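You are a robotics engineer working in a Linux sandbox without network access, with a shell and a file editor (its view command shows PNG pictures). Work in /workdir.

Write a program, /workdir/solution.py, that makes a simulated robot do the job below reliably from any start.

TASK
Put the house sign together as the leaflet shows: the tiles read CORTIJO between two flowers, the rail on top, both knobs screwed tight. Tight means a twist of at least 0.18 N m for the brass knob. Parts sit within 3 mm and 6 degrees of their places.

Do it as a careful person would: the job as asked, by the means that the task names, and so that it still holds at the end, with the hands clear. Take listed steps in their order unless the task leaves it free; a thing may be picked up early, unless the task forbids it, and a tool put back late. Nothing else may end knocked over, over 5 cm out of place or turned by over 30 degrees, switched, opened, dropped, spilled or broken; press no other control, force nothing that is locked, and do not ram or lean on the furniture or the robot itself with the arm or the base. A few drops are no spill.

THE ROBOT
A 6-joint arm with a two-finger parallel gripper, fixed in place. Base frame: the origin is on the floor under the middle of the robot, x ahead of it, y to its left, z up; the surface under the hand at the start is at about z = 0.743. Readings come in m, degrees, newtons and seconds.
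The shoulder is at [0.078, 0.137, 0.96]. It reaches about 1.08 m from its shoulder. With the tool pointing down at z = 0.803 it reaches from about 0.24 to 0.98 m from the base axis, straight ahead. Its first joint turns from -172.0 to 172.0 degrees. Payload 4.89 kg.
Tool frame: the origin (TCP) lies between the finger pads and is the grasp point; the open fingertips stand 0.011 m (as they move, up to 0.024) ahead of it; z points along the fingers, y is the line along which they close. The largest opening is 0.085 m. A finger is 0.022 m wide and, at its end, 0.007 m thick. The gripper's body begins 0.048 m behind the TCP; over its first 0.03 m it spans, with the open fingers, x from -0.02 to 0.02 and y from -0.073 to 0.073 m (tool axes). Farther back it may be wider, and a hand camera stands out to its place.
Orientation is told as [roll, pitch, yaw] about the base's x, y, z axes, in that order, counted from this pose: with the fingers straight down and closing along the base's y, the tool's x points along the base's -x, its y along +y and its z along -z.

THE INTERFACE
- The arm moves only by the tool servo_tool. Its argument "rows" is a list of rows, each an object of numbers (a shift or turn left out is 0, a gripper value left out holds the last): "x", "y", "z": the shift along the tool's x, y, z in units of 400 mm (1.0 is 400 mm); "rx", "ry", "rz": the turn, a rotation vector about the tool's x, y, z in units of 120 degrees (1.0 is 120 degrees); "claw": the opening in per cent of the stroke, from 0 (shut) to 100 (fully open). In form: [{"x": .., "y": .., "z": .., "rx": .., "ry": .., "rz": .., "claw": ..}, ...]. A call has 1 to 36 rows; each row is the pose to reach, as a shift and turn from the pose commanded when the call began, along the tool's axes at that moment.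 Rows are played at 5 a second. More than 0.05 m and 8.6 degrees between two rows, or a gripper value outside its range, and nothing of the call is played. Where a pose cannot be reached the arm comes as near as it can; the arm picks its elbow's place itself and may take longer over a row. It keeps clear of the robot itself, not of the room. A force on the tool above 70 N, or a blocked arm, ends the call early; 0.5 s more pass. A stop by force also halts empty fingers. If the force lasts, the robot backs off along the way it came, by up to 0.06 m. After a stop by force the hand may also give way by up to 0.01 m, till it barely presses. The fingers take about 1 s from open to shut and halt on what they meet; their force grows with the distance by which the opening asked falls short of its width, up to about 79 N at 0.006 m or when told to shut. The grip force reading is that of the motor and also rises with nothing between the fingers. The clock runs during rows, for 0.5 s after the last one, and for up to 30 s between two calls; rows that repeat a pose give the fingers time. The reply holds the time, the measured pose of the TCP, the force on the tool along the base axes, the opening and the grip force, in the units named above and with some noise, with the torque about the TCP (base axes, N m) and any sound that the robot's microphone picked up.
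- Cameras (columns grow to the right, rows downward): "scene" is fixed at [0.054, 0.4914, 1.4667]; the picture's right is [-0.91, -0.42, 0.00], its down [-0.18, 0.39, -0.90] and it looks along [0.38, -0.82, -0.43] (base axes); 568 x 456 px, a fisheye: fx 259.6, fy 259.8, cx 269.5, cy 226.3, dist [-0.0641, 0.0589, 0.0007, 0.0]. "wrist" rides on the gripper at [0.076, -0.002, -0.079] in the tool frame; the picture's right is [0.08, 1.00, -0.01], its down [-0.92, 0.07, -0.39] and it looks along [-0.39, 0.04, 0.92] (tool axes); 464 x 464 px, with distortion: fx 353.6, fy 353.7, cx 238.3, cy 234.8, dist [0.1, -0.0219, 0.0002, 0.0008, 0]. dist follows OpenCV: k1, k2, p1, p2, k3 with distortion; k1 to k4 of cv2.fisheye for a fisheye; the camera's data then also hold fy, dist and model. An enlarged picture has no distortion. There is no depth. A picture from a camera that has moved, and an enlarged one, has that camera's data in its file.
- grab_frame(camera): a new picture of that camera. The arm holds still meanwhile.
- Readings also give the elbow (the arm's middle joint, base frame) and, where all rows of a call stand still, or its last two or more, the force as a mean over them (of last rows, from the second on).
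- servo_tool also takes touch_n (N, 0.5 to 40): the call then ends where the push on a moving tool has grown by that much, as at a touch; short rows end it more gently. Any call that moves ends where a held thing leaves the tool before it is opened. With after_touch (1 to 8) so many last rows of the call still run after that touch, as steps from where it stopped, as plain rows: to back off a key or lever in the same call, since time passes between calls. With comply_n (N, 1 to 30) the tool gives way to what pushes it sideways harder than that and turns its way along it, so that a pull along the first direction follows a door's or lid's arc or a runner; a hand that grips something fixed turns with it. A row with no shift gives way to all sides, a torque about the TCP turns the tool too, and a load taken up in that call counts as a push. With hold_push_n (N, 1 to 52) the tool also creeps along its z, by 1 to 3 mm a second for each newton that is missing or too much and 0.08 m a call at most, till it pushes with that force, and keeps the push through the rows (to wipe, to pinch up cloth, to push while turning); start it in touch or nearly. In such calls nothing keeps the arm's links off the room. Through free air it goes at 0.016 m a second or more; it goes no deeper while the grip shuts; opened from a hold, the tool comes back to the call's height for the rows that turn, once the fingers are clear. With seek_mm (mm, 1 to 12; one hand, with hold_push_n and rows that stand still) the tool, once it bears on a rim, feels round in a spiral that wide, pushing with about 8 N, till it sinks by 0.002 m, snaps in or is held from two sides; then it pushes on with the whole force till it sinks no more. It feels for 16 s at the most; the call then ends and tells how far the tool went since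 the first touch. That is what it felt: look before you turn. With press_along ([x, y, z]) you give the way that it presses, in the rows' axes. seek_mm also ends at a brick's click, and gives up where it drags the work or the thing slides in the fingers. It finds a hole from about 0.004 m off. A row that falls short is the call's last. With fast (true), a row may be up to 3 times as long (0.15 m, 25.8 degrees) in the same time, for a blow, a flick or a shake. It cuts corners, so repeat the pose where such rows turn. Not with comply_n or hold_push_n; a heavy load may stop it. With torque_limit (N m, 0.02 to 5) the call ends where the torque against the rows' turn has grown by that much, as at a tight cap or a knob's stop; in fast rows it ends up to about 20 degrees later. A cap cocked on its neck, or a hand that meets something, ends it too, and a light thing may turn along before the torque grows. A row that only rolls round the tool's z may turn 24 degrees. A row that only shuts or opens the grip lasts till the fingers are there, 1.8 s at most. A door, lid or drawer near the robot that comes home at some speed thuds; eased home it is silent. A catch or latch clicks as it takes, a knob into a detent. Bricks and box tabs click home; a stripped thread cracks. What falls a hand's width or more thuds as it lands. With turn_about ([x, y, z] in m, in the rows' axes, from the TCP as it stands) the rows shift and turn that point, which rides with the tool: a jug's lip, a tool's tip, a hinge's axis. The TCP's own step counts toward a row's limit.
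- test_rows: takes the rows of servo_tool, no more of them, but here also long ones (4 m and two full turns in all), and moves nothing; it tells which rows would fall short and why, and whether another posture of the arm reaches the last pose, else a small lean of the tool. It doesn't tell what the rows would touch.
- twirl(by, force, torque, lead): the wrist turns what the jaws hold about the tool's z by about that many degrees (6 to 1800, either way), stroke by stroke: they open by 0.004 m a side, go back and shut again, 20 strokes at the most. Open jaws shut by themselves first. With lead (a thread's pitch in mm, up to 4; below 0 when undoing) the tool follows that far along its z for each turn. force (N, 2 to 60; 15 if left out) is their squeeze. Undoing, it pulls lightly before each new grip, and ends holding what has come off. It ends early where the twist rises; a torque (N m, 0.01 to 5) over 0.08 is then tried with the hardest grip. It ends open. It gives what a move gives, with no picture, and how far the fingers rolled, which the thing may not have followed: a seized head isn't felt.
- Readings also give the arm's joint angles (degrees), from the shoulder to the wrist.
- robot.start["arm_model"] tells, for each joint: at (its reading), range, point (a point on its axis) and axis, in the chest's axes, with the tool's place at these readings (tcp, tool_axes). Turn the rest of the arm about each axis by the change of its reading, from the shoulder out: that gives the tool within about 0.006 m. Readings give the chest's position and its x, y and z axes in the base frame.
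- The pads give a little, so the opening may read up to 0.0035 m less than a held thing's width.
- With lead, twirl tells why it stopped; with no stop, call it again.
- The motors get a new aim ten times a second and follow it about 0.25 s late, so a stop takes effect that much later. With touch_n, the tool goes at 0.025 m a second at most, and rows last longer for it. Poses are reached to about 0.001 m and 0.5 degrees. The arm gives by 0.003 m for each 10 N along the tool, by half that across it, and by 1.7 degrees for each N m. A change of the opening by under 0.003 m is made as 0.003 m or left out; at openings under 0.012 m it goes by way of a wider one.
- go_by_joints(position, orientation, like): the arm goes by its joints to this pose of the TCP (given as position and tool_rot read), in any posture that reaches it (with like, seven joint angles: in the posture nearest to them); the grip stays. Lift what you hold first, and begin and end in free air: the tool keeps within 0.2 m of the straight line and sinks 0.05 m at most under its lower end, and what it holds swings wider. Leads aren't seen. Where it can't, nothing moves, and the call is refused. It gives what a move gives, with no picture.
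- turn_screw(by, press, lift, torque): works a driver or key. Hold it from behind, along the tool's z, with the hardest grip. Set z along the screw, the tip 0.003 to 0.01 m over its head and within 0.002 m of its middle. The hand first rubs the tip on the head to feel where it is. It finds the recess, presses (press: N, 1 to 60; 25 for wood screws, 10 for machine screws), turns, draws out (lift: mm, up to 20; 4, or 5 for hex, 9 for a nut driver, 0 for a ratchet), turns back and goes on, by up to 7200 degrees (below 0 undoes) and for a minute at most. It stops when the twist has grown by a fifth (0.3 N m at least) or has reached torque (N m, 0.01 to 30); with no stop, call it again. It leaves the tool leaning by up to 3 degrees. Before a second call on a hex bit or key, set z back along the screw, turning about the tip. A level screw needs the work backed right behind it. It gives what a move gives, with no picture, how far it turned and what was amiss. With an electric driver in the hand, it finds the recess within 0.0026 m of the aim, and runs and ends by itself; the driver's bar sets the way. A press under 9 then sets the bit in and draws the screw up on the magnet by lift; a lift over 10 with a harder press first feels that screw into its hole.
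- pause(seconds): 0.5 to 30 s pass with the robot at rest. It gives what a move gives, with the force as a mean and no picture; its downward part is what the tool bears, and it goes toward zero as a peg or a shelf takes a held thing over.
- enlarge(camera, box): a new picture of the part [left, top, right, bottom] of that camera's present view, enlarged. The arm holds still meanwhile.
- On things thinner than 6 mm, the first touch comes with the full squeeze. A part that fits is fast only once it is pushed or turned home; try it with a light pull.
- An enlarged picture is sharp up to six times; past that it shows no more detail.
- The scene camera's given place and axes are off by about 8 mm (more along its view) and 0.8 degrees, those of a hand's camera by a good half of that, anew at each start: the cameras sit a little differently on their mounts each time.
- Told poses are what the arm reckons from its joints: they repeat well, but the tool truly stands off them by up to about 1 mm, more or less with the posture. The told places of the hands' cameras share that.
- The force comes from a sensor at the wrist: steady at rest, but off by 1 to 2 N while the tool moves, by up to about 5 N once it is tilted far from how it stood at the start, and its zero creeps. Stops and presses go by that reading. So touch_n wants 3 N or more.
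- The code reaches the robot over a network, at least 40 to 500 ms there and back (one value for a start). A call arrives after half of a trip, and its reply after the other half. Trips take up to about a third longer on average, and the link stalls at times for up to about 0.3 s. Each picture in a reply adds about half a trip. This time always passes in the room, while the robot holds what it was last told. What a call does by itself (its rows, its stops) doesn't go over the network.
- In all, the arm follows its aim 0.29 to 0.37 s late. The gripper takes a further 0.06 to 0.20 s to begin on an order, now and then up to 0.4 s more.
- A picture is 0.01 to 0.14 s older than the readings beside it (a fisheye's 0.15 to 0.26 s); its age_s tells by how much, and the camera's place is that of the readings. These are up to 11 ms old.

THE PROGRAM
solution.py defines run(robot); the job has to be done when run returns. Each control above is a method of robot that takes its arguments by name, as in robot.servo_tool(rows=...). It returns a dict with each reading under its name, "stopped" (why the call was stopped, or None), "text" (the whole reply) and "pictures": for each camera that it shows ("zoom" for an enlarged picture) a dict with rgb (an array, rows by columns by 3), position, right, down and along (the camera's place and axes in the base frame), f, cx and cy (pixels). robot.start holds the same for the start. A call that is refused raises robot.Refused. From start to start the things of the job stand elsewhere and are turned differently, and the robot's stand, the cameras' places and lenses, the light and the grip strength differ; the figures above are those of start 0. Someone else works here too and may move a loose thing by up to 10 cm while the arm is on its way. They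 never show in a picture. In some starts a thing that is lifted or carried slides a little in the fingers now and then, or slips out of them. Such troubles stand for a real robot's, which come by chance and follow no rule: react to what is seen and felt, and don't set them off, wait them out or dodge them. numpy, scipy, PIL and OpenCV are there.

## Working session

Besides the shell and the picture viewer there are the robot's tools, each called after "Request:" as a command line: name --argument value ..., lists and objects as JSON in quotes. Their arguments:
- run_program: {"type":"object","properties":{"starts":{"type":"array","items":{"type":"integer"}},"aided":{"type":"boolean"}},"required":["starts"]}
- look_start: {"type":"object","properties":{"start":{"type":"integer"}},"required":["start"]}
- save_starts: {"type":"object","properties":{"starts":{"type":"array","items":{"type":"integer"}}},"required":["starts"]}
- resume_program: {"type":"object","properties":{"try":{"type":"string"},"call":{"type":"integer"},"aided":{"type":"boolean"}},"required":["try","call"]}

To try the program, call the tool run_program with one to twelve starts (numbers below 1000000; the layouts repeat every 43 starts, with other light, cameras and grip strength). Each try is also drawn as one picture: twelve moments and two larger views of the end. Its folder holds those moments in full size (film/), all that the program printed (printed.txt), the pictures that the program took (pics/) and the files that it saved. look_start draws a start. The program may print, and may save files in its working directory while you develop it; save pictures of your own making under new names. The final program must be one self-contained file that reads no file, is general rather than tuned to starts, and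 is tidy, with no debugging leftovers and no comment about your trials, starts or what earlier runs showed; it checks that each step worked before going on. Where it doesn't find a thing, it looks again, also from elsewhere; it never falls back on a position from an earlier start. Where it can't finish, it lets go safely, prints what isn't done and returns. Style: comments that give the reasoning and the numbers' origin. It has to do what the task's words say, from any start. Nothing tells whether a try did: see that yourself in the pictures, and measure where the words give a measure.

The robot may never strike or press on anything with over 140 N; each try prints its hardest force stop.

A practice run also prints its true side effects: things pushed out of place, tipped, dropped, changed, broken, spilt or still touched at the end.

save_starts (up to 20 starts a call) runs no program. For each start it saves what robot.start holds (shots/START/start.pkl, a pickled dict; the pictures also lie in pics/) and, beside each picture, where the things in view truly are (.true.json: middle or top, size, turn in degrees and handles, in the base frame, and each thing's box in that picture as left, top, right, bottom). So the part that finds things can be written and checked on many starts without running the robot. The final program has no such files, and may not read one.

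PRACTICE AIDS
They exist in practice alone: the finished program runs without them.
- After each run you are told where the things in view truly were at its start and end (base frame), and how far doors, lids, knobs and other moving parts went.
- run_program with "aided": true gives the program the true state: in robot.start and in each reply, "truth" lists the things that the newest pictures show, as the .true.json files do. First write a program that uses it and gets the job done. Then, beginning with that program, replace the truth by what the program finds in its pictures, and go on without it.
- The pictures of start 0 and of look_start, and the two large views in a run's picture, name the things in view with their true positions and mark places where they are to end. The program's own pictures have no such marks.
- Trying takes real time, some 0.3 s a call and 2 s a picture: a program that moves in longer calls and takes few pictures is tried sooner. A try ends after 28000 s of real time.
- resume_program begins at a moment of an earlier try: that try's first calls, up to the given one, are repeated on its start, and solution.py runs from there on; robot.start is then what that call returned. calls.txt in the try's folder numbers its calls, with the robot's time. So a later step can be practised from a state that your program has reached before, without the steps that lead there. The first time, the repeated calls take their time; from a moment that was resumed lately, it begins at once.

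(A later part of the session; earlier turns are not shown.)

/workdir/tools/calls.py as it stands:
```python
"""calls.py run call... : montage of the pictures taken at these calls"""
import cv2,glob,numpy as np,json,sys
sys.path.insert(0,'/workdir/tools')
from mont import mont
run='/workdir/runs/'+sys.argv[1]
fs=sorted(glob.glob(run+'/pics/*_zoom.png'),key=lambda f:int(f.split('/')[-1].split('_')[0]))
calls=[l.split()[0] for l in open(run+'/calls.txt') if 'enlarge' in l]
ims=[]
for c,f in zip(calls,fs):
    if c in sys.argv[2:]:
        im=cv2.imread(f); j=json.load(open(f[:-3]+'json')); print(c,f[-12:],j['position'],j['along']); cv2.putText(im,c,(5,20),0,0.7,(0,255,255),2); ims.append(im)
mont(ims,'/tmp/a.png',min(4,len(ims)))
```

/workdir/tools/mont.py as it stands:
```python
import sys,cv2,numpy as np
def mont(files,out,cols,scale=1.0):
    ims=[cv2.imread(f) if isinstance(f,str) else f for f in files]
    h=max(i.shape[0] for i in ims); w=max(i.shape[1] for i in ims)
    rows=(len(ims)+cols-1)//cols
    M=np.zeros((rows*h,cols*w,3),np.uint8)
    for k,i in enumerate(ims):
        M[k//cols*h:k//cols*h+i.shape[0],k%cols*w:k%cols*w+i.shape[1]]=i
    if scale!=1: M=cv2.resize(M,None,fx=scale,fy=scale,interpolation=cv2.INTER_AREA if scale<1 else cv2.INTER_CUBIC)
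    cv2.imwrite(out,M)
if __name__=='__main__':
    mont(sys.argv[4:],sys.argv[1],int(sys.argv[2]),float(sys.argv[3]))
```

View /workdir/runs/059_start4446/film.png

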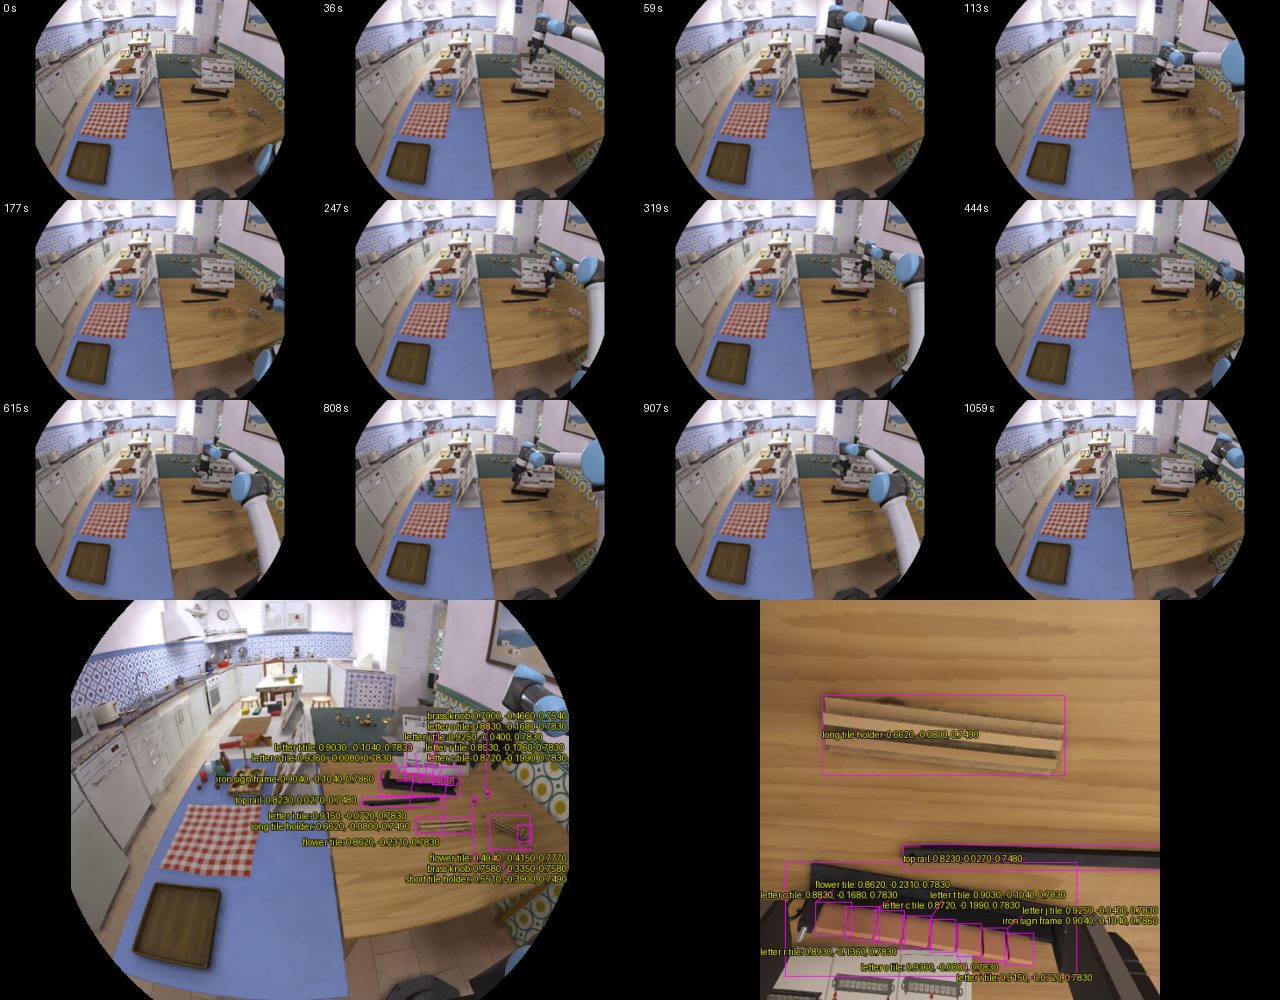

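```bash
cd /workdir && sed -n 1800,2171p solution.py
```

```text
        else:
            bench.loose.append(thing)
        arm.grip(self.grasp.opening)
        bench.go(*map(arm.drawn_in, way_up(arm.pose, self.grasp.lift)), step=0.012)
        return thing

    def nudge(self, bar, grasps, goals):
        """Moves the frame or the rail a short way, low over the table. Tells whether there was a way to."""
        plan = best_plan(self.bench, bar, grasps, goals)
        if plan:
            _, grasp, number = plan
            self.pick(bar, grasp)
            self.bench.go(self.tool_for(goals[number]).shifted(grasp.lift * Z), step=0.01, degrees=2)
            self.insert(goals[number], 0.015, 5 * MM, 10 if bar.shape is FRAME else 6, [(0, 0, 0)])
            self.bench.note_place(self.release(goals[number]))
        return bool(plan)

    def turn_over(self, rail):
        """Turns the rail from its back onto its lips. Tells whether there was room to."""
        arm = self.arm
        for grasp, up, down in turning_ways(self.bench, rail, rail.pose):
            self.pick(rail, grasp)
            arm.grip(arm.opening - 1.5 * MM)
            if not (arm.play(up) and arm.spin(arm.posture(down[0])[2] - arm.roll, 8) and arm.play(down)):
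                raise Trouble("the rail could not be turned over")
            arm.move(arm.pose.shifted(-0.035 * Z), step=2 * MM, touch_n=4)
            self.scout.lose(self.release(rail.pose.turned(180 * rail.pose.R[:, 0])))
            self.scout.take_stock()
            return True
        return False

    def rearrange(self, thing):
        """Moves a part on the table so that it is easier to fit, and sees how it has come to rest.
        Tells whether there was a way to."""
        if thing.shape is RAIL and thing.pose.R[2, 2] < -0.99 and self.turn_over(thing):
            return True
        for grasps, goals in detours(self.bench, thing):
            plan = best_plan(self.bench, thing, grasps, goals)
            if plan:
                _, grasp, number = plan
                self.pick(thing, grasp)
                self.carry(goals[number])
                if self.lower(goals[number], 0.02, 4) > 4 * MM:
                    raise Trouble(f"something is under the {thing.name}")
                self.scout.lose(self.release(goals[number]))
                self.scout.take_stock()
                return True
        return False

    def fetch(self, name, goals):
        """Takes a part so that it can go to one of the goals, and returns which. A part that lies
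        on its side is stood up first, and one that is awkward to get at is first moved to a free place."""
        for _ in range(6):  # a tile that lies on its face may take five moves
            things = sorted((thing for thing in self.bench.loose if thing.name == name),
                            key=lambda thing: (not thing.stands, norm(thing.pose.p - goals[0].p)))
            for thing in things:
                plan = best_plan(self.bench, thing, fitting_grasps(thing), goals)
                if plan:
                    self.pick(thing, plan[1])
                    return plan[2]
            if not any(map(self.rearrange, things)):
                break
        raise Trouble(f"there is no way to take the {name} to its place")

    def put_away(self):
        """After trouble: sets down what the hand still holds, or notes where it was lost."""
        arm, bench = self.arm, self.bench
        if not bench.held:
            return
        arm.feel()
        held = bench.in_hand()[0]
        axes = levelled(held.pose.R)
        if arm.opening < 3 * MM:  # thinner than any part
            bench.held = None
            self.scout.lose(held.moved(held.resting(axes, np.append(held.middle[:2], bench.table))))
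            return
        places = [] if held.shape is FRAME else bench.free_places(held)
        goals = (held.resting(place.R @ turn((yaw - held.pose.yaw) * Z) @ axes, place.p)
                 for place in places for yaw in range(0, 360, 180 if held.shape is RAIL else 45))
        goal = next((goal for goal in goals if bench.crowding(self.tool_for(goal), self.grasp, None) < 3), self.origin)
        tool = self.tool_for(goal)
        bench.travel(bench.raised(tool))
        # It may hang lower than is known, so all of the way down is felt.
        arm.move(tool.shifted(self.grasp.lift * Z), tool.shifted(-4 * MM * Z), step=4 * MM, touch_n=5)
        self.scout.lose(self.release(goal))


# ---------------------------------------------------------------- the job

THREAD_PITCH = 1 * MM  # M6
TIGHT = 0.18  # N m


class Job:
    """The leaflet's steps. Each one checks its result, and can be tried again after Trouble."""

    def __init__(self, robot):
        self.arm = Arm(robot)
        self.bench = Bench(self.arm, Lens(self.arm))
        self.scout = Scout(self.bench)
        self.hand = Hand(self.scout)
        self.twists = {-1: 0.0, 1: 0.0}  # that the knob at each end has had

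    def steps(self):
        yield "finding the parts", self.scout.take_stock
        yield "bringing the frame within reach", self.bring_frame_near
        for number, name in enumerate(SIGN):
            yield f"tile {number + 1} ({name})", partial(self.set_tile, number)
        yield "the rail", self.set_rail
        yield "starting the left knob", partial(self.start_knob, -1)
        yield "starting the right knob", partial(self.start_knob, 1)
        yield "tightening the knobs", self.tighten_knobs
        yield "the last check of the tiles", self.proofread

    def seat(self, x, z, yaw=0):
        """A pose in the frame's coordinates, from nominal millimetres."""
        return upright(np.array([x, 0, z]) * MM * self.bench.frame.scale, yaw)

    def over(self, seat, along=0):
        """Carries the held part over its seat. Returns the seat's pose as it is seen from there,
        which takes out the arm's own error. Only near an end does that show how far along it is."""
        bench, frame = self.bench, self.bench.frame
        self.hand.carry(frame.pose * seat)
        seen = fit(frame.moved(frame.pose), [bench.lens.look()], (3, 1.5, 1), (along, 2, 0, 0, 0, 0, 0),
                   bench.assembly(frame)[1:] + bench.in_hand(), frame.pose.R)
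        if not seen.seen(0.08):  # iron on iron is faint, the more so in the hand's shadow
            self.scout.lose(frame)
            raise Trouble("the frame isn't where it was")
        return seen.pose * seat

    def accept(self, key, part, seat):
        """Enters a part as fitted if it was seen down in its seat. Pockets and studs leave only a millimetre
        of play, so what can be amiss is its height and its tilt; 3 mm and 6 degrees are allowed."""
        place = self.bench.frame.pose * seat
        offset = part.middle - part.moved(place).middle
        if not part.seen(0.1):
            self.scout.lose(part)
            raise Trouble(f"the {part.name} isn't seen in its place")
        if abs(offset[2]) > 2.5 * MM or norm(offset) > 5 * MM or part.pose.angle_to(place) > 4:
            raise Trouble(f"the {part.name} doesn't sit right")
        self.bench.loose.remove(part)
        self.bench.fitted[key] = part.moved(seat)

    def bring_frame_near(self):
        """The knobs can only be turned with the fingers straight down, so the frame may have to come nearer."""
        bench, frame = self.bench, self.bench.frame
        if stud_overreach(self.arm, frame) < 0:
            return
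        if not self.hand.nudge(frame, frame_grasps(frame), nearer_places(bench, frame, stud_overreach)):
            raise Trouble("there is no room to bring the frame nearer")
        self.scout.check_frame()
        if stud_overreach(self.arm, bench.frame) > 0:
            raise Trouble("a stud is still out of reach")

    def see_tile(self, tile):
        """A tile in the frame as a view of its face shows it: where it sits, and what it reads."""
        bench = self.bench
        screens = [other for other in bench.assembly(bench.frame) if norm(other.pose.p - tile.pose.p) > 5 * MM]
        view = self.scout.inspect(tile.out(FACE[::12, ::15]), slanting(tile.pose.yaw + 90, 42), 0.03, screens=screens)
        # The walls hold it in y. Its glazed border could pass for its top, but it reads only at its true height.
        for rise in (0, 4, 8, 12):
            seen = fit(tile.moved(tile.pose.shifted(rise * MM * Z)), [view], (3, 1.5, 1), (3, 0, 3, 0, 4, 0, 0),
                       screens, tile.pose.R)
            seen.name = read_face(seen, [view], screens)
            if seen.name in SIGN:
                break
        return seen

    def set_tile(self, number):
        seat = self.seat((number - len(SIGN) // 2) * PITCH, POCKET_FLOOR)
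        place = Thing(TILE, self.bench.frame.pose * seat, self.bench.frame.scale)
        strays = [other for other in self.bench.loose if other.name != SIGN[number] and overlaps(place, other)]
        if strays and not self.hand.rearrange(strays[0]):
            raise Trouble(f"the {strays[0].name} is in the way")
        self.hand.fetch(SIGN[number], [place.pose])
        goal = self.over(seat)
        # A pocket leaves half a millimetre all round. A tile that rubs in it drops home when it is let go.
        self.hand.insert(goal, 31 * MM, 4 * MM, 7, [(0, 0, 0), (1, 0, 0), (-1, 0, 0), (0, 1, 0), (0, -1, 0),
                                                    (2, 0, 0), (-2, 0, 0), (3.5, 0, 0), (-3.5, 0, 0)])
        tile = self.hand.release(goal)
        seen = self.see_tile(tile)
        tile.pose, tile.match = seen.pose, seen.match * (seen.name == tile.name)
        self.accept(("tile", number), tile, seat)

    def checked_rail(self):
        rail = next(thing for thing in self.bench.loose if thing.shape is RAIL)
        if not self.scout.measure(rail, others=self.bench.parts()).seen(0.1):
            self.scout.lose(rail)
            raise Trouble("the rail isn't where it was")
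        return rail

    def set_rail(self):
        self.scout.check_frame()
        bench, frame, rail = self.bench, self.bench.frame, self.checked_rail()
        seats = [self.seat(0, POST_TOP, yaw) for yaw in (0, 180)]  # it fits either way round
        goals = [frame.pose * seat for seat in seats]
        if (rail.stands and rail_overreach(self.arm, rail) > 0
                and self.hand.nudge(rail, awkward_rail_grasps(rail), nearer_places(bench, rail, rail_overreach))):
            self.checked_rail()
        seat = seats[self.hand.fetch("rail", goals)]
        goal = self.over(seat)
        # The holes find the studs from 1.5 mm off; on a stud's tip the rail stops 15 mm high.
        shifts = sorted(product((0, -2, 2, -4, 4), (0, -1.5, 1.5), (0, -0.5, 0.5)),
                        key=lambda shift: norm(np.array(shift) * (1, 1.5, 4.5)))
        self.hand.insert(goal, 25 * MM, 6 * MM, 6, shifts[:21])
        rail = self.hand.release(goal)
        self.scout.check_frame()
        side = min((-90, 90), key=lambda side: abs(wrap(rail.pose.yaw + side - self.arm.bearing(rail.pose.p))))
        views = [self.scout.inspect(rail.out(end * STUD * MM * X), slanting(rail.pose.yaw + side, slant), 0.04)
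                 for end, slant in ((-1, 0), (-1, 45), (1, 45), (1, 0))]
        seen = best_of(fit(rail.moved(frame.pose * seat.shifted(rise * MM * Z)), views, (4, 2, 1),
                           (2, 2, 5, 0, 2, 1, 0), axes=rail.pose.R) for rise in (0, 6, 12))
        rail.pose, rail.match = seen.pose, seen.match
        self.accept("rail", rail, seat)

    def start_knob(self, end):
        """Sets a knob on a stud and gives it the first turn without letting go."""
        self.scout.check_frame()
        arm, bench, frame = self.arm, self.bench, self.bench.frame
        height = STUD_TOP - 5.5  # its countersink takes in that much of the stud before the threads meet
        first = arm.posture(Pose(frame.out(end * STUD * MM * X), DOWN))[1]
        seat = self.seat(end * STUD, height, first + 160 - frame.pose.yaw)  # with the last joint wound right back
        self.hand.fetch("knob", [frame.pose * seat])
        goal = self.over(seat, along=2)
        tool = self.hand.tool_for(goal)
        self.hand.lower(goal, 11 * MM, 4)
        for seek in ({}, {"seek_mm": 3}):  # on the edge of its countersink a push centres it; seeking drags the frame
            if arm.pose.p[2] - tool.p[2] > 2 * MM:
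                arm.play([arm.pose] * 8, hold_push_n=8, **seek)
        if not -5 * MM < arm.pose.p[2] - tool.p[2] < 2 * MM:
            raise Trouble("the knob doesn't go onto the stud")
        arm.spin(165 - arm.roll, 10, hold_push_n=4, torque_limit=0.2)
        # A light pull: a thread that has taken holds the hand back. 7 N would lift that end of the sign.
        arm.move(arm.pose.shifted(1 * MM * Z))
        if arm.move(arm.pose.shifted(5 * MM * Z), step=0.5 * MM, touch_n=5):
            raise Trouble("the knob's thread hasn't taken")
        knob = self.hand.release(goal)
        bench.loose.remove(knob)
        bench.fitted["knob", end] = knob.moved(seat)

    def knob_gap(self, end):
        """How far the knob's foot is seen above the rail."""
        bench, frame = self.bench, self.bench.frame
        knob = bench.fitted["knob", end]
        centre = knob.moved(frame.pose * knob.pose).middle
        views = [self.scout.inspect(centre, slanting(self.arm.bearing(centre) + yaw, 40), 0.035) for yaw in (-60, 60)]
        seat = frame.pose * self.seat(end * STUD, POST_TOP + RAIL_THICK)
        seen = best_of(fit(knob.moved(seat.shifted(rise * MM * Z)), views, (4, 2, 1), (3, 3, 3, 0, 0, 0, 0))
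                       for rise in (0, 5))
        if not seen.seen(0.1):
            del bench.fitted["knob", end]
            self.scout.lose(seen)
            raise Trouble("the knob isn't on its stud")
        return seen.pose.p[2] - seat.p[2]

    def wrench(self, zero):
        """Turns on in small steps and returns the twist reached. That rises by 0.02 N m a degree, until
        the pads slip or the sign turns along. Single readings chatter by 0.1 N m, so four are averaged."""
        readings, twists = [0, 0, 0], [0]
        while twists[-1] < TIGHT + 0.12 and self.arm.roll < 160:
            self.arm.spin(2 if max(readings[-3:]) > 0.08 else 5)
            readings.append(self.arm.torque[2] - zero)
            twists.append(np.mean(readings[-4:]))
            patience = 1 if max(twists) > TIGHT + 0.06 else 8  # slipping pads catch again within 20 degrees
            if max(twists[-patience:]) < max(twists) > 0.12:
                break
        return max(twists)

    def follow_sign(self, pivot):
        """Finds the sign again after it may have swung along with a knob. Returns by how many degrees it has."""
        bench, frame, before = self.bench, self.bench.frame, self.bench.frame.pose
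        view = self.scout.inspect(pivot, margin=0.1)
        guesses = [frame.moved(before.turned(-angle * Z, pivot)) for angle in range(0, 46, 3)]
        frame.pose = best_of(fit(guess, [view], (4, 2, 1.2), others=bench.assembly(guess)) for guess in guesses).pose
        self.scout.check_frame()
        return before.angle_to(frame.pose)

    def tighten_knob(self, end):
        """Strokes with a soft grip, which slips harmlessly when the knob comes down on the rail,
        then small steps with the hardest grip. Returns the twist reached."""
        if ("knob", end) not in self.bench.fitted:
            self.start_knob(end)
        self.scout.check_frame()
        self.knob_gap(end)
        arm, bench, frame = self.arm, self.bench, self.bench.frame
        width = KNOB_WIDTH * MM * frame.scale
        place = frame.out(np.array([end * STUD, 0, POST_TOP + RAIL_THICK + 4]) * MM) + tip_reach(width) * Z
        tool = Pose(place, pointing(arm.posture(Pose(place, DOWN))[1] + 165))

        def regrip(opening):
            arm.grip(width + 12 * MM)
            arm.spin(-165 - arm.roll)
            bench.go(tool)
            if abs(arm.grip(opening) - width) > 3.5 * MM:
                raise Trouble(f"the fingers shut to {arm.opening / MM:.1f} mm at the knob")

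        bench.travel(bench.raised(tool), width + 16 * MM)
        try:
            bench.go(tool, step=5 * MM, touch_n=6)
            turned = 0
            while turned < 9 * 360:  # seven turns bring it down
                regrip(width - 2 * MM)
                free = arm.spin(330, 15, THREAD_PITCH, torque_limit=0.1)
                turned += max(arm.roll + 165, 60)
                if not free and "torque" in arm.reply["stopped"]:
                    break
            arm.grip(width + 12 * MM)
            arm.spin(-165 - arm.roll)
            arm.feel()
            zero = arm.torque[2]
            regrip(0)
            twist = self.wrench(zero)
        finally:
            arm.grip(width + 16 * MM)
            arm.move(arm.drawn_in(arm.pose.shifted(0.045 * Z)), step=0.012)
        if self.follow_sign(place) > 5:
            twist = max(twist, 0.25)  # half of the sign's 18 N, dragged 0.33 m out with a friction of only 0.08
        if self.knob_gap(end) > 2 * MM:
            raise Trouble("the knob isn't down on the rail")
        return twist

    def tighten_knobs(self):
        enough = TIGHT + 0.03  # the zero of the reading is that uncertain
        for end, twist in self.twists.items():
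            if twist < enough:
                self.twists[end] = self.tighten_knob(end)
        felt = "{:.2f} and {:.2f} N m".format(*self.twists.values())
        if min(self.twists.values()) < enough:
            raise Trouble(f"the twists rose to only {felt}")
        print(f"The knobs are tightened to {felt}.")

    def proofread(self):
        self.scout.check_frame()
        for number, name in enumerate(SIGN):
            tile = self.bench.fitted["tile", number]
            if self.see_tile(tile.moved(self.bench.frame.pose * tile.pose)).name != name:
                raise Trouble(f"tile {number + 1} reads wrong")

    def attempt(self, name, step):
        """Tries a step up to five times. Tells whether it worked."""
        for tries in range(5):
            try:
                self.hand.put_away()
                if tries and self.bench.frame:
                    self.scout.check_frame()
                if tries == 3:
                    self.bench.loose, self.scout.lost = [], []  # something else may have moved: see everything afresh
                self.scout.take_stock()
                step()
                return True
            except (Trouble, self.arm.robot.Refused) as trouble:
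                print(f"Trouble with {name}: {trouble}.")
        return False

    def withdraw(self):
        """Ends with empty fingers, high up between the robot and the frame. If that wasn't found, the hand stays."""
        bearing = self.scout.bearing
        try:
            self.hand.put_away()
            if bearing is not None:
                self.bench.travel(Pose(self.arm.around(0.55, bearing, self.bench.table + 0.3), pointing(bearing, 10)))
        except (Trouble, self.arm.robot.Refused) as trouble:
            print(f"The hand could not be taken clear: {trouble}.")


def run(robot):
    job = Job(robot)
    steps = list(job.steps())
    while steps and job.attempt(*steps[0]):
        steps.pop(0)
    job.withdraw()
    print("Not done: " + ", ".join(name for name, _ in steps) + "." if steps else "The sign is put together.")
```

```bash
cd /workdir && python tools/calls.py 059_start4446 404 406 408 411 413 415 417 420 427 428 436 372 && grep -n "def read_face" -B30 -A45 solution.py
```

```text
372 422_zoom.png [0.8568, -0.1531, 0.9237] [0.7811, -0.1757, -0.5991]
404 456_zoom.png [1.0532, -0.0628, 0.9987] [-0.0622, 0.0039, -0.998]
406 458_zoom.png [0.9566, 0.0501, 0.9782] [-0.3603, 0.172, -0.9168]
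408 460_zoom.png [0.8551, -0.2578, 0.9773] [-0.2166, 0.3253, -0.9205]
411 463_zoom.png [1.0004, 0.0651, 0.9702] [-0.2614, -0.3023, -0.9167]
413 465_zoom.png [0.8742, 0.0467, 0.978] [0.4072, -0.3724, -0.8339]
415 467_zoom.png [0.8798, -0.0695, 0.9773] [0.3757, 0.4083, -0.832]
417 469_zoom.png [1.0094, -0.0725, 0.9715] [-0.3009, 0.2568, -0.9184]
420 473_zoom.png [0.9639, 0.065, 0.968] [-0.0944, -0.3879, -0.9169]
427 480_zoom.png [0.9647, 0.0635, 1.0061] [-0.0985, -0.3869, -0.9168]
428 481_zoom.png [0.9647, 0.0635, 1.0062] [-0.0985, -0.3869, -0.9168]
436 489_zoom.png [1.053, -0.0625, 0.9998] [-0.0584, 0.0078, -0.9982]
924-
925-
926-def in_sight(eye, points, things):
927-    shown = np.ones(points.shape[:-1], bool)
928-    for thing in things:
929-        shown &= ~thing.hides(eye, points)
930-    return shown
931-
932-
933-def glaze_ratings(rgb, shown):
934-    """Blue and red glaze both lack green. Shadows are divided out for the letters, whose strokes
935-    are under 7 mm wide; the flower is broader than that and shows in the plain picture."""
936-    green = blur(rgb[..., 1], 0.8) + 1
937-    even = green / blur(cv2.morphologyEx(green, cv2.MORPH_CLOSE, np.ones((15, 15))), 2)
938-    return {name: max(np.nan_to_num(cv2.matchTemplate(glaze, image, cv2.TM_CCOEFF_NORMED, mask=shown), posinf=0).max()
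939-                      for image in (green, even)) for name, glaze in GLAZES.items()}
940-
941-
942-def lacks_dots(tile, view, neighbours):
943-    """O and I read the same upside down, but only a tile's top border has three blue dots, 10 mm apart.
944-    They have under 0.7 of the red that the yellow between them has."""
945-    x, z = np.meshgrid(np.arange(-10, 11, 5), np.linspace(53.5, 58.5, 11))
946-    points = tile.out(np.dstack([x, 0 * x - TILE_THICK / 2, z]) * MM)
947-    pixels = view.project(points)
948-    if not (view.shows(pixels) & in_sight(view.pose.p, points, neighbours)).all():
949-        return False
950-    red = sample(view.smooth(1), pixels)[..., 0]
951-    return (red[:, ::2].max(1) > 0.85 * red[:, 1::2].min(1)).all()
952-
953-
954:def read_face(tile, views, neighbours):
955-    """What the best view shows on the tile's face: a name, BLANK, or None if it can't be told."""
956-    best, most, points = None, 500, tile.out(FACE)  # fewer than 500 pixels blur the serifs away
957-    for view in views:
958-        pixels = view.project(points)
959-        area = abs(np.linalg.det([pixels[-1, 0] - pixels[0, 0], pixels[0, -1] - pixels[0, 0]]))
960-        if area > most and tile.into(view.pose.p)[1] < 0:
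961-            shown = (view.shows(pixels) & in_sight(view.pose.p, points, neighbours)).astype(np.uint8)
962-            if shown.mean() > 0.6 and area * shown.mean() ** 3 > most:
963-                best, most, ratings = view, area * shown.mean() ** 3, glaze_ratings(sample(view.rgb, pixels), shown)
964-    if not best:
965-        return None
966-    # The right glaze rates over 0.87, and the next best lacks at least 2.9 times as much.
967-    second, first = sorted(ratings, key=ratings.get)[-2:]
968-    if ratings[first] > 0.8 and 1 - ratings[second] > 1.8 * (1 - ratings[first]):
969-        return None if first in "OI" and lacks_dots(tile, best, neighbours) else first
970-    return BLANK if ratings[first] < 0.65 else None
971-
972-
973-def wall_evidence(frame, view):
974-    """Above 0 if the frame's tall wall is at its back, as supposed. The walls' tops face the light and show as
975-    thin bright lines. Seen from 10 to 38 degrees to one side, these lie elsewhere if the walls change places."""
976-    eye = frame.into(view.pose.p) - WALL_TOP * MM * Z
977-    along, across = np.meshgrid(np.arange(-130, 131, 4), np.linspace(-3, 3, 24), indexing="ij")
978-    pixels = np.array([view.project(frame.out(np.dstack([along, y + across, z + 0 * along]) * MM))
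979-                       for y, z in ((6.7, WALL_TOP), (-6.7, LIP_TOP), (-6.7, WALL_TOP), (6.7, LIP_TOP))])
980-    shown = view.shows(pixels).all((0, 2))
981-    if shown.sum() < 15 or not 10 < abs(heading(eye[:0:-1])) < 38:
982-        return 0.0
983-    before, line, beyond = np.hsplit(np.log(sample(view.rgb, pixels[:, shown]).sum(-1).mean(1) + 30), 3)
984-    return (line.max(1) - np.maximum(before.min(1), beyond.min(1))) @ (1, 1, -1, -1)
985-
986-
987-# ---------------------------------------------------------------- getting about above the table
988-
989-@lru_cache(maxsize=None)
990-def finger_points(opening_mm):
991-    """Points on the fingers' surfaces, closer together than a tile is thick."""
992-    points = []
993-    for solid in finger_boxes(opening_mm * MM):
994-        lines = [np.linspace(low, high, int((high - low) / (6.5 * MM)) + 2) for low, high in solid.T]
995-        lattice = np.stack(np.meshgrid(*lines), -1).reshape(-1, 3)
996-        points.append(lattice[((lattice == solid[0]) | (lattice == solid[1])).any(1)])
997-    return np.concatenate(points)
998-
999-
```

View /tmp/a.png

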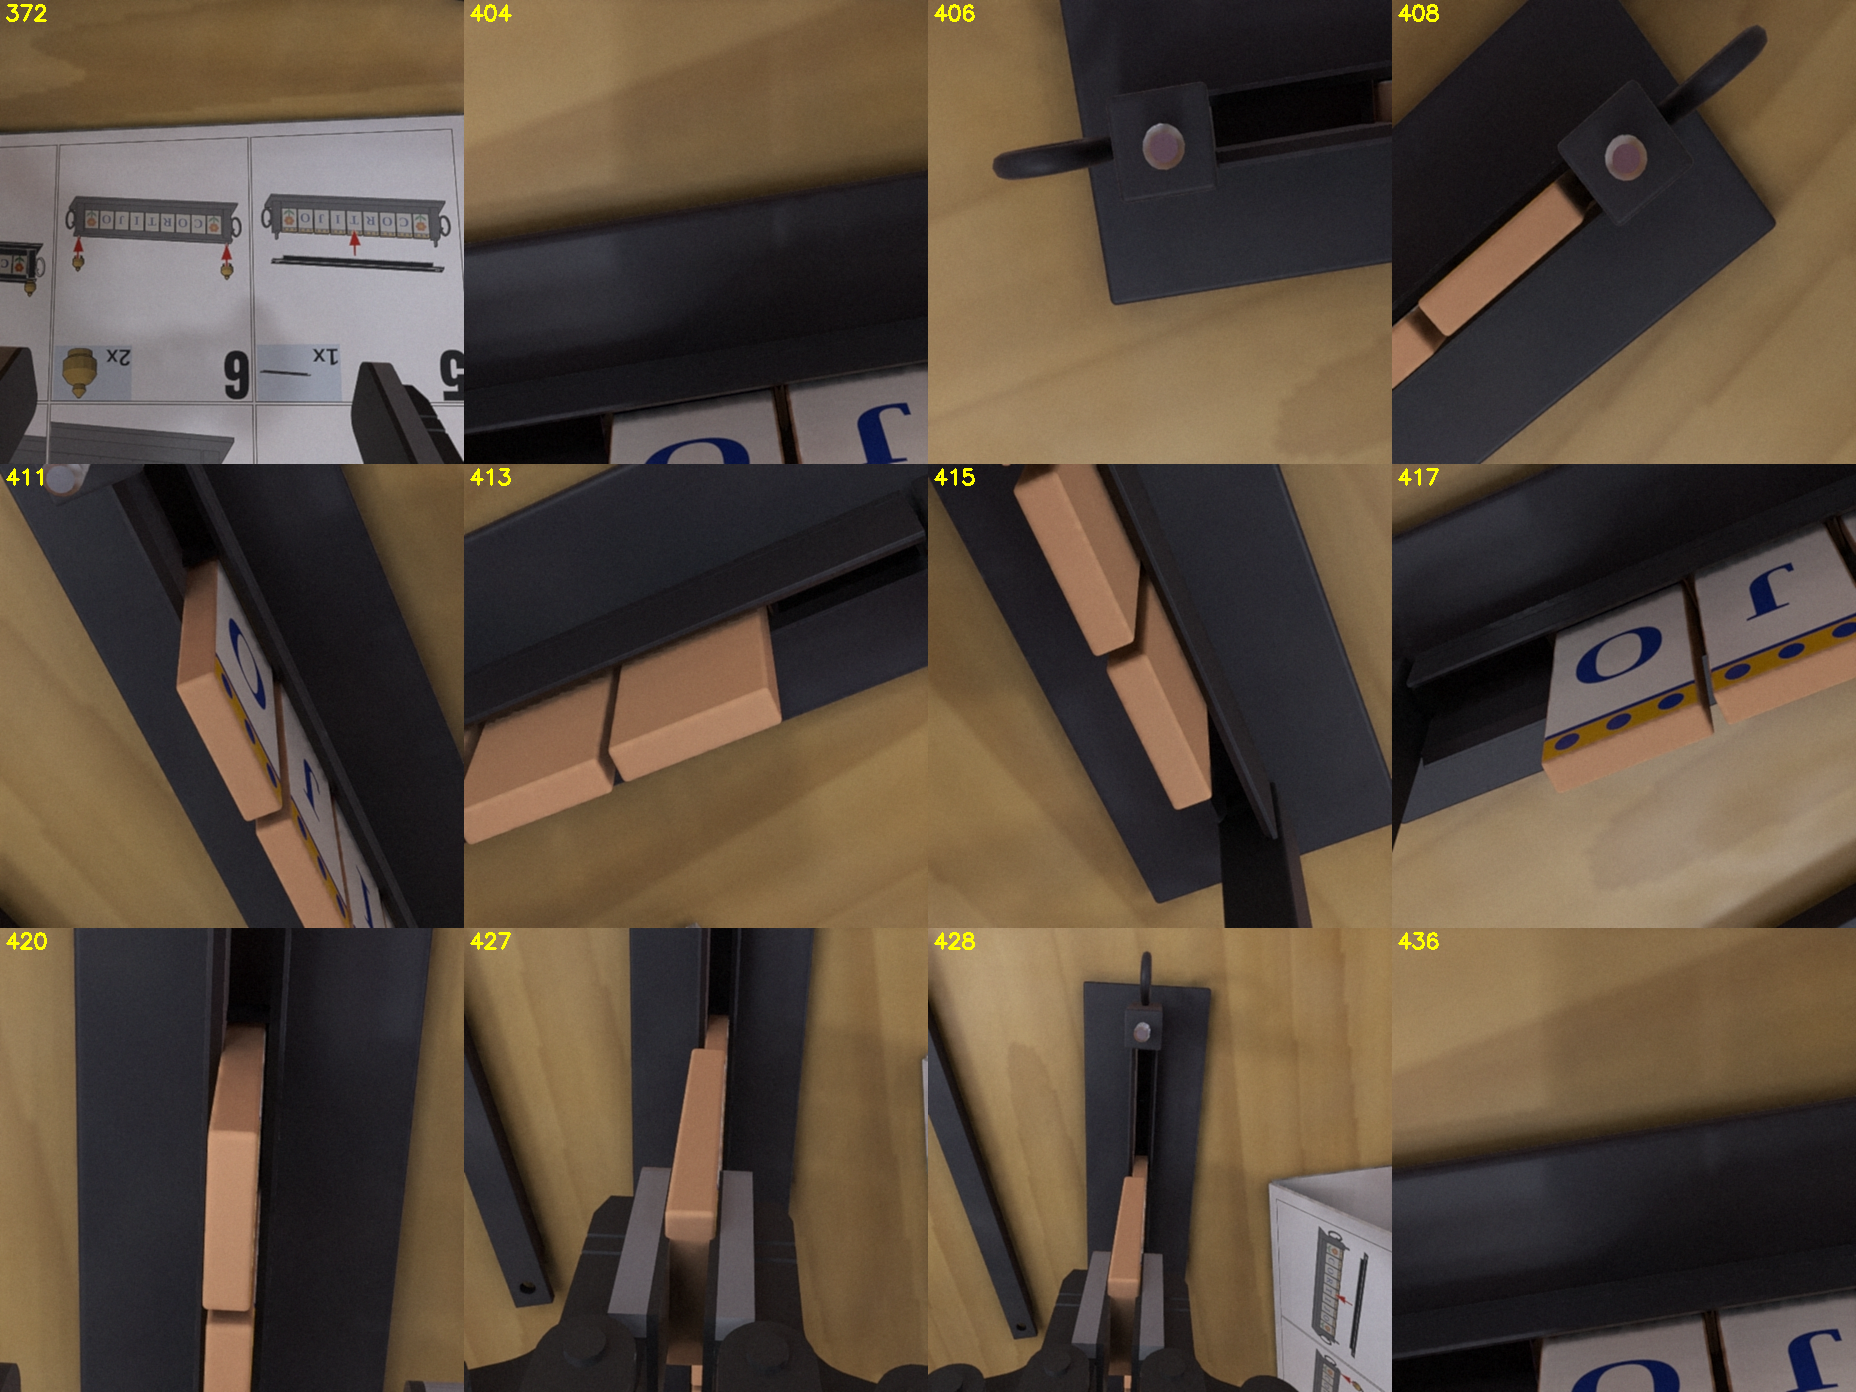

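```bash
cd /workdir && grep -n "class Lens" -A95 solution.py; cat runs/059_start4446/pics/456_zoom.json; echo; ls runs/059_start4446/pics | head; cat runs/059_start4446/pics/000_wrist.json
```

```text
379:class Lens:
380-    """The wrist camera."""
381-
382-    def __init__(self, arm):
383-        self.arm = arm
384-        picture = arm.robot.grab_frame(camera="wrist")["pictures"]["wrist"]
385-        self.f, self.centre = picture["f"], np.array([picture["cx"], picture["cy"]])
386-        self.size = np.array(picture["rgb"].shape[1::-1])
387-        self.bracket = arm.pose.inverse() * told_pose(picture)
388-        self.mount = Pose()
389-        self.doubt = 7 * MM  # how far off the fingers may appear; the told place is about 5 mm out
390-
391-    def at(self, tool):
392-        return tool * self.bracket * self.mount
393-
394-    def pixels(self, tool, points):
395-        local = self.at(tool).into(points)
396-        return self.f * local[..., :2] / np.maximum(local[..., 2:], 0.01) + self.centre
397-
398-    def look(self, points=None, margin=8 * MM):
399-        """A picture enlarged to the points with a margin round them, or the whole view."""
400-        low, high = np.zeros(2), self.size
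401-        if points is not None:
402-            points = np.reshape(points, (-1, 3))
403-            pixels = np.clip(self.pixels(self.arm.pose, points), 0, self.size)
404-            distance = norm(points.mean(0) - self.at(self.arm.pose).p)
405-            half = np.ptp(pixels, axis=0).max() / 2 + self.f * margin / distance
406-            half = np.clip(half, self.size.min() / 12, self.size.min() / 2)  # sharp up to six times
407-            middle = np.clip((pixels.min(0) + pixels.max(0)) / 2, half, self.size - half)
408-            low, high = middle - half, middle + half
409-        reply = self.arm.robot.enlarge(camera="wrist", box=[int(round(v)) for v in (*low, *high)])
410-        return View(reply["pictures"]["zoom"], self, self.arm.pose, self.arm.opening)
411-
412-    def aimed(self, point, axes, distance, row=-0.15):
413-        """The tool pose with these axes that has the point a little above the picture's middle."""
414-        return Pose(point - axes @ self.at(Pose()).out(distance * unit(np.array([0, row, 1.0]))), axes)
415-
416-
417-# ---------------------------------------------------------------- fitting shapes to edges
418-
419-def strokes(lines, spacing):
420-    """Points along straight lines, clear of their ends, and the lines' directions there."""
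421-    points, tangents = [], []
422-    for a, b in lines:
423-        count = max(2, int(norm(b - a) / spacing))
424-        points.append(a + np.outer((np.arange(count) + 0.75) / (count + 0.5), b - a))
425-        tangents.append(np.tile(unit(b - a), (count, 1)))
426-    return np.concatenate(points), np.concatenate(tangents)
427-
428-
429-def box_lines(solid, foot=True):
430-    ends = corners(solid)
431-    return [(ends[i], ends[i | bit]) for i in range(8) for bit in (1, 2, 4)
432-            if not i & bit and (foot or (i | bit) & 1)]
433-
434-
435-def ring(centre, radius, count):
436-    angle = np.arange(count) * 2 * np.pi / count
437-    spokes = np.column_stack([np.cos(angle), np.sin(angle), np.zeros(count)])
438-    return centre + radius * spokes, np.cross(Z, spokes)
439-
440-
441-def joined(*parts):
442-    return tuple(np.concatenate(column) for column in zip(*parts))
443-
444-
445-class Shape:
446-    """Boxes that fill and hide space, and edges that show, at nominal size."""
447-
448-    enough = 0.68  # in its true place a shape matches over 0.8 of its edges, elsewhere seldom 0.65
449-
450-    def __init__(self, boxes, edges):
451-        self.boxes = np.array(boxes)
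452-        self.corners = np.concatenate([corners(solid) for solid in self.boxes])
453-        self.points, self.tangents = edges
454-
455-    def edges(self, eye):
456-        core = self.boxes + np.array([[0.3 * MM], [-0.3 * MM]])
457-        shown = ~behind(eye, self.points, core)
458-        return self.points[shown], self.tangents[shown]
459-
460-
461-class Thing:
462-    def __init__(self, shape, pose, scale, name=None):
463-        self.shape, self.pose, self.scale, self.name = shape, pose, scale, name
464-        self.match = 0.0  # the share of its edges that the last fit found
465-        self.evidence = 0.0  # how many more points on them that is than chance would give
466-
467-    def moved(self, pose):
468-        return Thing(self.shape, pose, self.scale, self.name)
469-
470-    def out(self, points):
471-        return self.pose.out(self.scale * np.asarray(points))
472-
473-    def into(self, points):
474-        return self.pose.into(points) / self.scale
{"position": [1.0532, -0.0628, 0.9987], "right": [-0.4502, -0.8927, 0.0246], "down": [-0.8908, 0.4508, 0.0573], "along": [-0.0622, 0.0039, -0.998], "f": 1331.9, "cx": 230.8, "cy": -193.7, "age_s": 0.032}
000_scene.json
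000_scene.png
000_wrist.json
000_wrist.png
001_wrist.json
001_wrist.png
003_zoom.json
003_zoom.png
006_zoom.json
006_zoom.png
{"position": [0.3267, -0.3536, 1.1257], "right": [-0.0605, 0.9982, 0.0015], "down": [0.916, 0.055, 0.3974], "along": [0.3967, 0.0254, -0.9176], "f": 436.9, "cx": 231.2, "cy": 244.7, "fy": 438.0, "dist": [0.1, -0.0112, 0.001, -0.0015, 0], "model": "radial", "age_s": 0.021}
```

```bash
cd /workdir && sed -n 1,330p solution.py
```

```text
"""Puts the house sign together: nine tiles, the top rail, two brass knobs."""
from collections import Counter
from functools import lru_cache, partial
from itertools import islice, product

import cv2
import numpy as np
from scipy import ndimage
from scipy.optimize import least_squares
from scipy.spatial.transform import Rotation

MM = 0.001
X, Y, Z = np.eye(3)
DOWN = np.diag([-1.0, 1.0, -1.0])  # the tool's axes at roll = pitch = yaw = 0


class Trouble(Exception):
    """A step did not work; the text says what was seen or felt."""


# ---------------------------------------------------------------- geometry

def norm(v):
    return np.linalg.norm(v, axis=-1)


def unit(v):
    return v / (norm(v)[..., None] + 1e-12)


def wrap(degrees):
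    return (degrees + 180.0) % 360.0 - 180.0


def heading(v):
    return np.degrees(np.arctan2(v[1], v[0]))


def towards(degrees):
    return np.array([np.cos(np.radians(degrees)), np.sin(np.radians(degrees)), 0.0])


def turn(vector):
    """The rotation matrix of a rotation vector in degrees."""
    return cv2.Rodrigues(np.radians(np.asarray(vector, float)))[0]


def turn_of(matrix):
    return Rotation.from_matrix(matrix).as_rotvec(degrees=True)


def swing(a, b):
    """The shortest rotation vector that takes direction a to direction b."""
    axis = np.cross(a, b)
    return unit(axis) * np.degrees(np.arctan2(norm(axis), a @ b))


class Pose:
    """A place p and axes R (as columns)."""

    def __init__(self, p=(0, 0, 0), R=np.eye(3)):
        self.p, self.R = np.array(p, float), np.array(R, float)

    def __mul__(self, other):
        return Pose(self.p + self.R @ other.p, self.R @ other.R)

    def inverse(self):
        return Pose(-self.R.T @ self.p, self.R.T)

    def out(self, points):
        """From this pose's own coordinates to those that it is given in."""
        return np.asarray(points, float) @ self.R.T + self.p

    def into(self, points):
        return (np.asarray(points, float) - self.p) @ self.R

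    def shifted(self, by):
        return Pose(self.p + by, self.R)

    def at_height(self, z):
        return self.shifted((z - self.p[2]) * Z)

    def turned(self, vector, about=None):
        about = self.p if about is None else about
        return Pose(about + turn(vector) @ (self.p - about), turn(vector) @ self.R)

    def angle_to(self, other):
        return norm(turn_of(self.R.T @ other.R))

    @property
    def yaw(self):
        return heading(self.R[:, 0])


def upright(p, yaw):
    return Pose(p, turn(yaw * Z))


def levelled(axes):
    """The axes, turned until the steepest of them points straight up or down."""
    steepest = axes[:, np.argmax(abs(axes[2]))]
    return turn(swing(steepest * np.sign(steepest[2]), Z)) @ axes


def pointing(yaw, pitch=0.0):
    """Tool axes with the fingers down, then raised by pitch towards the heading yaw."""
    return turn(yaw * Z) @ turn(-pitch * Y) @ DOWN


# ---------------------------------------------------------------- the arm

STROKE = 85 * MM
ROWS_PER_CALL = 36
ROW_SHIFT, ROW_TURN = 0.4, 120.0  # the units of servo_tool
FREE_STEP, FREE_TURN = 0.045, 7.5  # per row, just inside the limits of 0.05 m and 8.6 degrees


def tip_reach(opening):
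    """How far the fingertips stand ahead of the TCP: on an arc from 24 mm shut to 11 mm open."""
    return (24.3 - 13.3 * (opening / STROKE) ** 2.4) * MM


class Arm:
    """Moves in the base frame. Every move is reckoned from the measured pose, so errors don't add up."""

    def __init__(self, robot):
        self.robot = robot
        self.note(robot.start)
        model = robot.start["arm_model"]
        point, axis = np.array(model["point"]), np.array(model["axis"])
        self.base = np.array(robot.start["chest position"]) + point[0]
        self.side = (point[5] - point[0]) @ axis[1]  # the wrist's offset from the arm's plane
        self.stretch = sum(norm(np.cross(point[b] - point[a], axis[1])) for a, b in ((1, 3), (3, 4)))
        self.knuckle = abs((point[6] - point[5]) @ axis[5])
        self.hand = (np.array(model["tcp"]) - point[5]) @ axis[6]
        self.roll_limit = model["range"][6][1]

    def note(self, reply):
        self.reply = reply
        axes = Rotation.from_euler("xyz", reply["tool_rot"], degrees=True).as_matrix() @ DOWN
        self.pose = Pose(reply["position"], axes)
        self.opening = reply["gripper_width"]
        self.torque = np.array(reply["torque"])
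        self.roll = reply["joint angles"][6]
        return reply

    def radius(self, p):
        return norm((p - self.base)[..., :2])

    def bearing(self, p):
        return heading(p - self.base)

    def around(self, radius, bearing, z):
        return np.append((self.base + radius * towards(bearing))[:2], z)

    def wrist(self, pose):
        return pose.out(-self.hand * Z)

    def posture(self, pose):
        """For a tool pose: where the forearm ends, and the angles of the first and last joint."""
        wrist = self.wrist(pose)
        first = self.bearing(wrist) - np.degrees(np.arcsin(min(1.0, self.side / self.radius(wrist))))
        across = towards(first + 90)
        link = unit(np.cross(pose.R[:, 2], across))
        last = heading([-link @ pose.R[:, 0], link @ pose.R[:, 1]])
        return wrist - self.knuckle * link - self.side * across, first, last

    def overreach(self, pose):
        """Above 0 if the pose is too far away; 6 mm are kept in hand for corrections."""
        return norm(self.posture(pose)[0] - self.base) - self.stretch + 6 * MM

    def reaches(self, *poses):
        for pose in poses:
            wrist = self.wrist(pose)
            nearest = 0.45 if self.bearing(wrist) > 50 else 0.33  # on the left the elbow meets the camera's mast
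            if (self.radius(wrist) < nearest or self.overreach(pose) > 0
                    or abs(self.posture(pose)[2]) > self.roll_limit - 5):
                return False
        return True

    def drawn_in(self, pose, radius=2.0):
        """The pose, brought towards the base until it is within reach and the wrist within the radius."""
        inward = -towards(self.bearing(self.wrist(pose)))
        pose = pose.shifted(max(0, self.radius(self.wrist(pose)) - radius) * inward)
        return pose.shifted(1.15 * max(0, self.overreach(pose)) * inward)  # the arm slopes by up to 30 degrees

    def between(self, a, b, step, degrees):
        """Poses from a to b. Seen from above the wrist goes straight, and the hand spins
        the way round that its last joint allows, so that what it holds stays level."""
        leans, yaws = [], []
        for pose in (a, b):
            _, first, last = self.posture(pose)
            lean = swing(-Z, pose.R[:, 2])
            yaw = heading(-turn(-lean) @ pose.R[:, 0])
            leans.append(turn(-yaw * Z) @ lean)
            yaws.append(first - last + wrap(yaw - first + last))
        way = max(norm(b.p - a.p), norm(self.wrist(b) - self.wrist(a)))
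        count = int(np.ceil(max(way / step, np.hypot(yaws[1] - yaws[0], norm(leans[1] - leans[0])) / degrees, 1)))
        while True:
            path = []
            for t in np.arange(1, count + 1) / count:
                yaw, lean, wrist, z = [(1 - t) * u + t * v for u, v in
                                       (yaws, leans, map(self.wrist, (a, b)), (a.p[2], b.p[2]))]
                axes = turn(yaw * Z) @ turn(lean) @ DOWN
                path.append(Pose(wrist + self.hand * axes[:, 2], axes).at_height(z))
            if all(p.angle_to(q) < FREE_TURN + 0.2 and norm(q.p - p.p) < FREE_STEP + MM
                   for p, q in zip([a] + path, path)):
                return path
            count += 1

    def play(self, path, opening=None, **options):
        """Sends poses as rows. Tells whether all of them ran."""
        while path:
            rows = []
            for pose in path[:ROWS_PER_CALL]:
                # The arm follows in steps of 1 mm and 0.5 degrees along the base axes. Asking
                # for whole steps leaves half a step of error at the most.
                shift = np.rint((pose.p - self.pose.p) / MM) * MM
                twist = np.rint(turn_of(pose.R @ self.pose.R.T) / 0.5) * 0.5
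                values = [*(shift @ self.pose.R / ROW_SHIFT), *(twist @ self.pose.R / ROW_TURN)]
                rows.append(dict(zip(("x", "y", "z", "rx", "ry", "rz"), map(float, values))))
            if opening is not None:
                rows[0]["claw"] = float(100 * opening / STROKE)
            reply = self.note(self.robot.servo_tool(rows=rows, **options))
            if reply["stopped"] or "out of reach" in reply["text"]:
                return False
            path = path[ROWS_PER_CALL:]
            if path:
                path = self.between(self.pose, path[0], FREE_STEP + 0.003, FREE_TURN) + path[1:]
        return True

    def move(self, *stations, step=FREE_STEP, degrees=FREE_TURN, opening=None, rest=0, **options):
        """Straight lines through the stations. It dwells at the corners, which the lag would cut."""
        path, last = [], self.pose
        for station in stations:
            path += path[-1:] + self.between(last, station, step, degrees)
            last = station
        return self.play(path + path[-1:] * rest, opening, **options)

    def spin(self, by, rate=23.0, lead=0.0, **options):
        """Rolls the hand round its own axis, rate degrees a row, advancing by lead for each turn.
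        Tells whether it got all the way."""
        count = int(np.clip(np.ceil(abs(by) / rate), 1, ROWS_PER_CALL))
        rows = [{"rz": float(angle / ROW_TURN), "z": float(lead * angle / 360 / ROW_SHIFT)}
                for angle in by * np.arange(1, count + 1) / count]
        return not self.note(self.robot.servo_tool(rows=rows, **options))["stopped"]

    def grip(self, opening):
        self.play([self.pose], opening)
        return self.opening

    def feel(self):
        """Takes new readings at rest."""
        self.note(self.robot.pause(seconds=0.5))


# ---------------------------------------------------------------- pictures

def blur(image, sigma):
    return cv2.GaussianBlur(image, (0, 0), sigma)


def sample(image, pixels):
    """The image's values at an array of (column, row) places."""
    flat = np.asarray(pixels, np.float32).reshape(-1, 2)
    padded = np.concatenate([flat, np.zeros((1000 - len(flat) % 1000, 2), np.float32)]).reshape(-1, 1000, 2)
    values = cv2.remap(image, padded, None, cv2.INTER_LINEAR, borderMode=cv2.BORDER_REPLICATE)
    return values.reshape((-1,) + image.shape[2:])[:len(flat)].reshape(pixels.shape[:-1] + image.shape[2:])


def behind(eye, points, boxes):
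    """Which points are hidden from the eye by boxes, each a pair of its low and high corner."""
    way = points - eye
    way = np.where(abs(way) < 1e-9, 1e-9, way)
    hidden = np.zeros(points.shape[:-1], bool)
    for low, high in boxes:
        a, b = (low - eye) / way, (high - eye) / way
        enter, leave = np.minimum(a, b).max(-1), np.maximum(a, b).min(-1)
        hidden |= (enter < leave) & (enter < 1) & (leave > 0)
    return hidden


def box(x, y, z):
    """A box from three ranges in mm; a single number means plus and minus that much."""
    return np.array([sorted(span) if np.ndim(span) else (-span, span) for span in (x, y, z)], float).T * MM


def corners(solid):
    return np.array(list(product(*solid.T)))


def finger_boxes(opening):
    """In tool axes, from the fingers' measured outline: each pad, its back, which thickens
    in steps, and the links, which spread out towards the gripper's body."""
    half, tip = opening / 2 / MM, tip_reach(opening) / MM
    steps = [(11.5, 0, 7.5, -0.5, 38), (11.5, 4, 12, 5, 10), (12, 4, 14.5, 9, 40), (20, 3, 34, 36, 62)]
    return [box(width, (side * (half + inner), side * (half + outer)), (tip - back, tip - front))
            for width, inner, outer, front, back in steps for side in (-1, 1)]


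class Grid:
    """A level raster: columns run along x, rows along y."""

    def __init__(self, centre, half, cell):
        self.cell, self.count = cell, int(2 * half / cell) + 1
        self.origin = np.asarray(centre[:2], float) - cell * (self.count // 2)

    def place(self, column, row, z):
        column, row, z = np.broadcast_arrays(column, row, z)
        return np.stack([self.origin[0] + column * self.cell, self.origin[1] + row * self.cell, z], -1)

    def places(self, z):
        return self.place(*np.meshgrid(np.arange(self.count), np.arange(self.count)), z)

    def cells(self, points):
        return (np.asarray(points)[..., :2] - self.origin) / self.cell


class View:
    """An undistorted picture of the wrist camera. lens.mount corrects the camera's told pose."""

    def __init__(self, picture, lens, tool, opening):
        self.picture, self.lens, self.tool, self.opening = picture, lens, tool, opening
        self.rgb, self.smoothed = picture["rgb"].astype(np.float32), {}
        self.size = self.rgb.shape[1::-1]
        self.f, self.centre = picture["f"], np.array([picture["cx"], picture["cy"]])
        self.told = told_pose(picture)
        self.clear = np.ones(self.rgb.shape[:2], np.uint8)  # 0 where the fingers are in the way
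        for solid in finger_boxes(opening):
            self.cover(tool.out(corners(solid + np.array([[-lens.doubt], [lens.doubt]]))))
```

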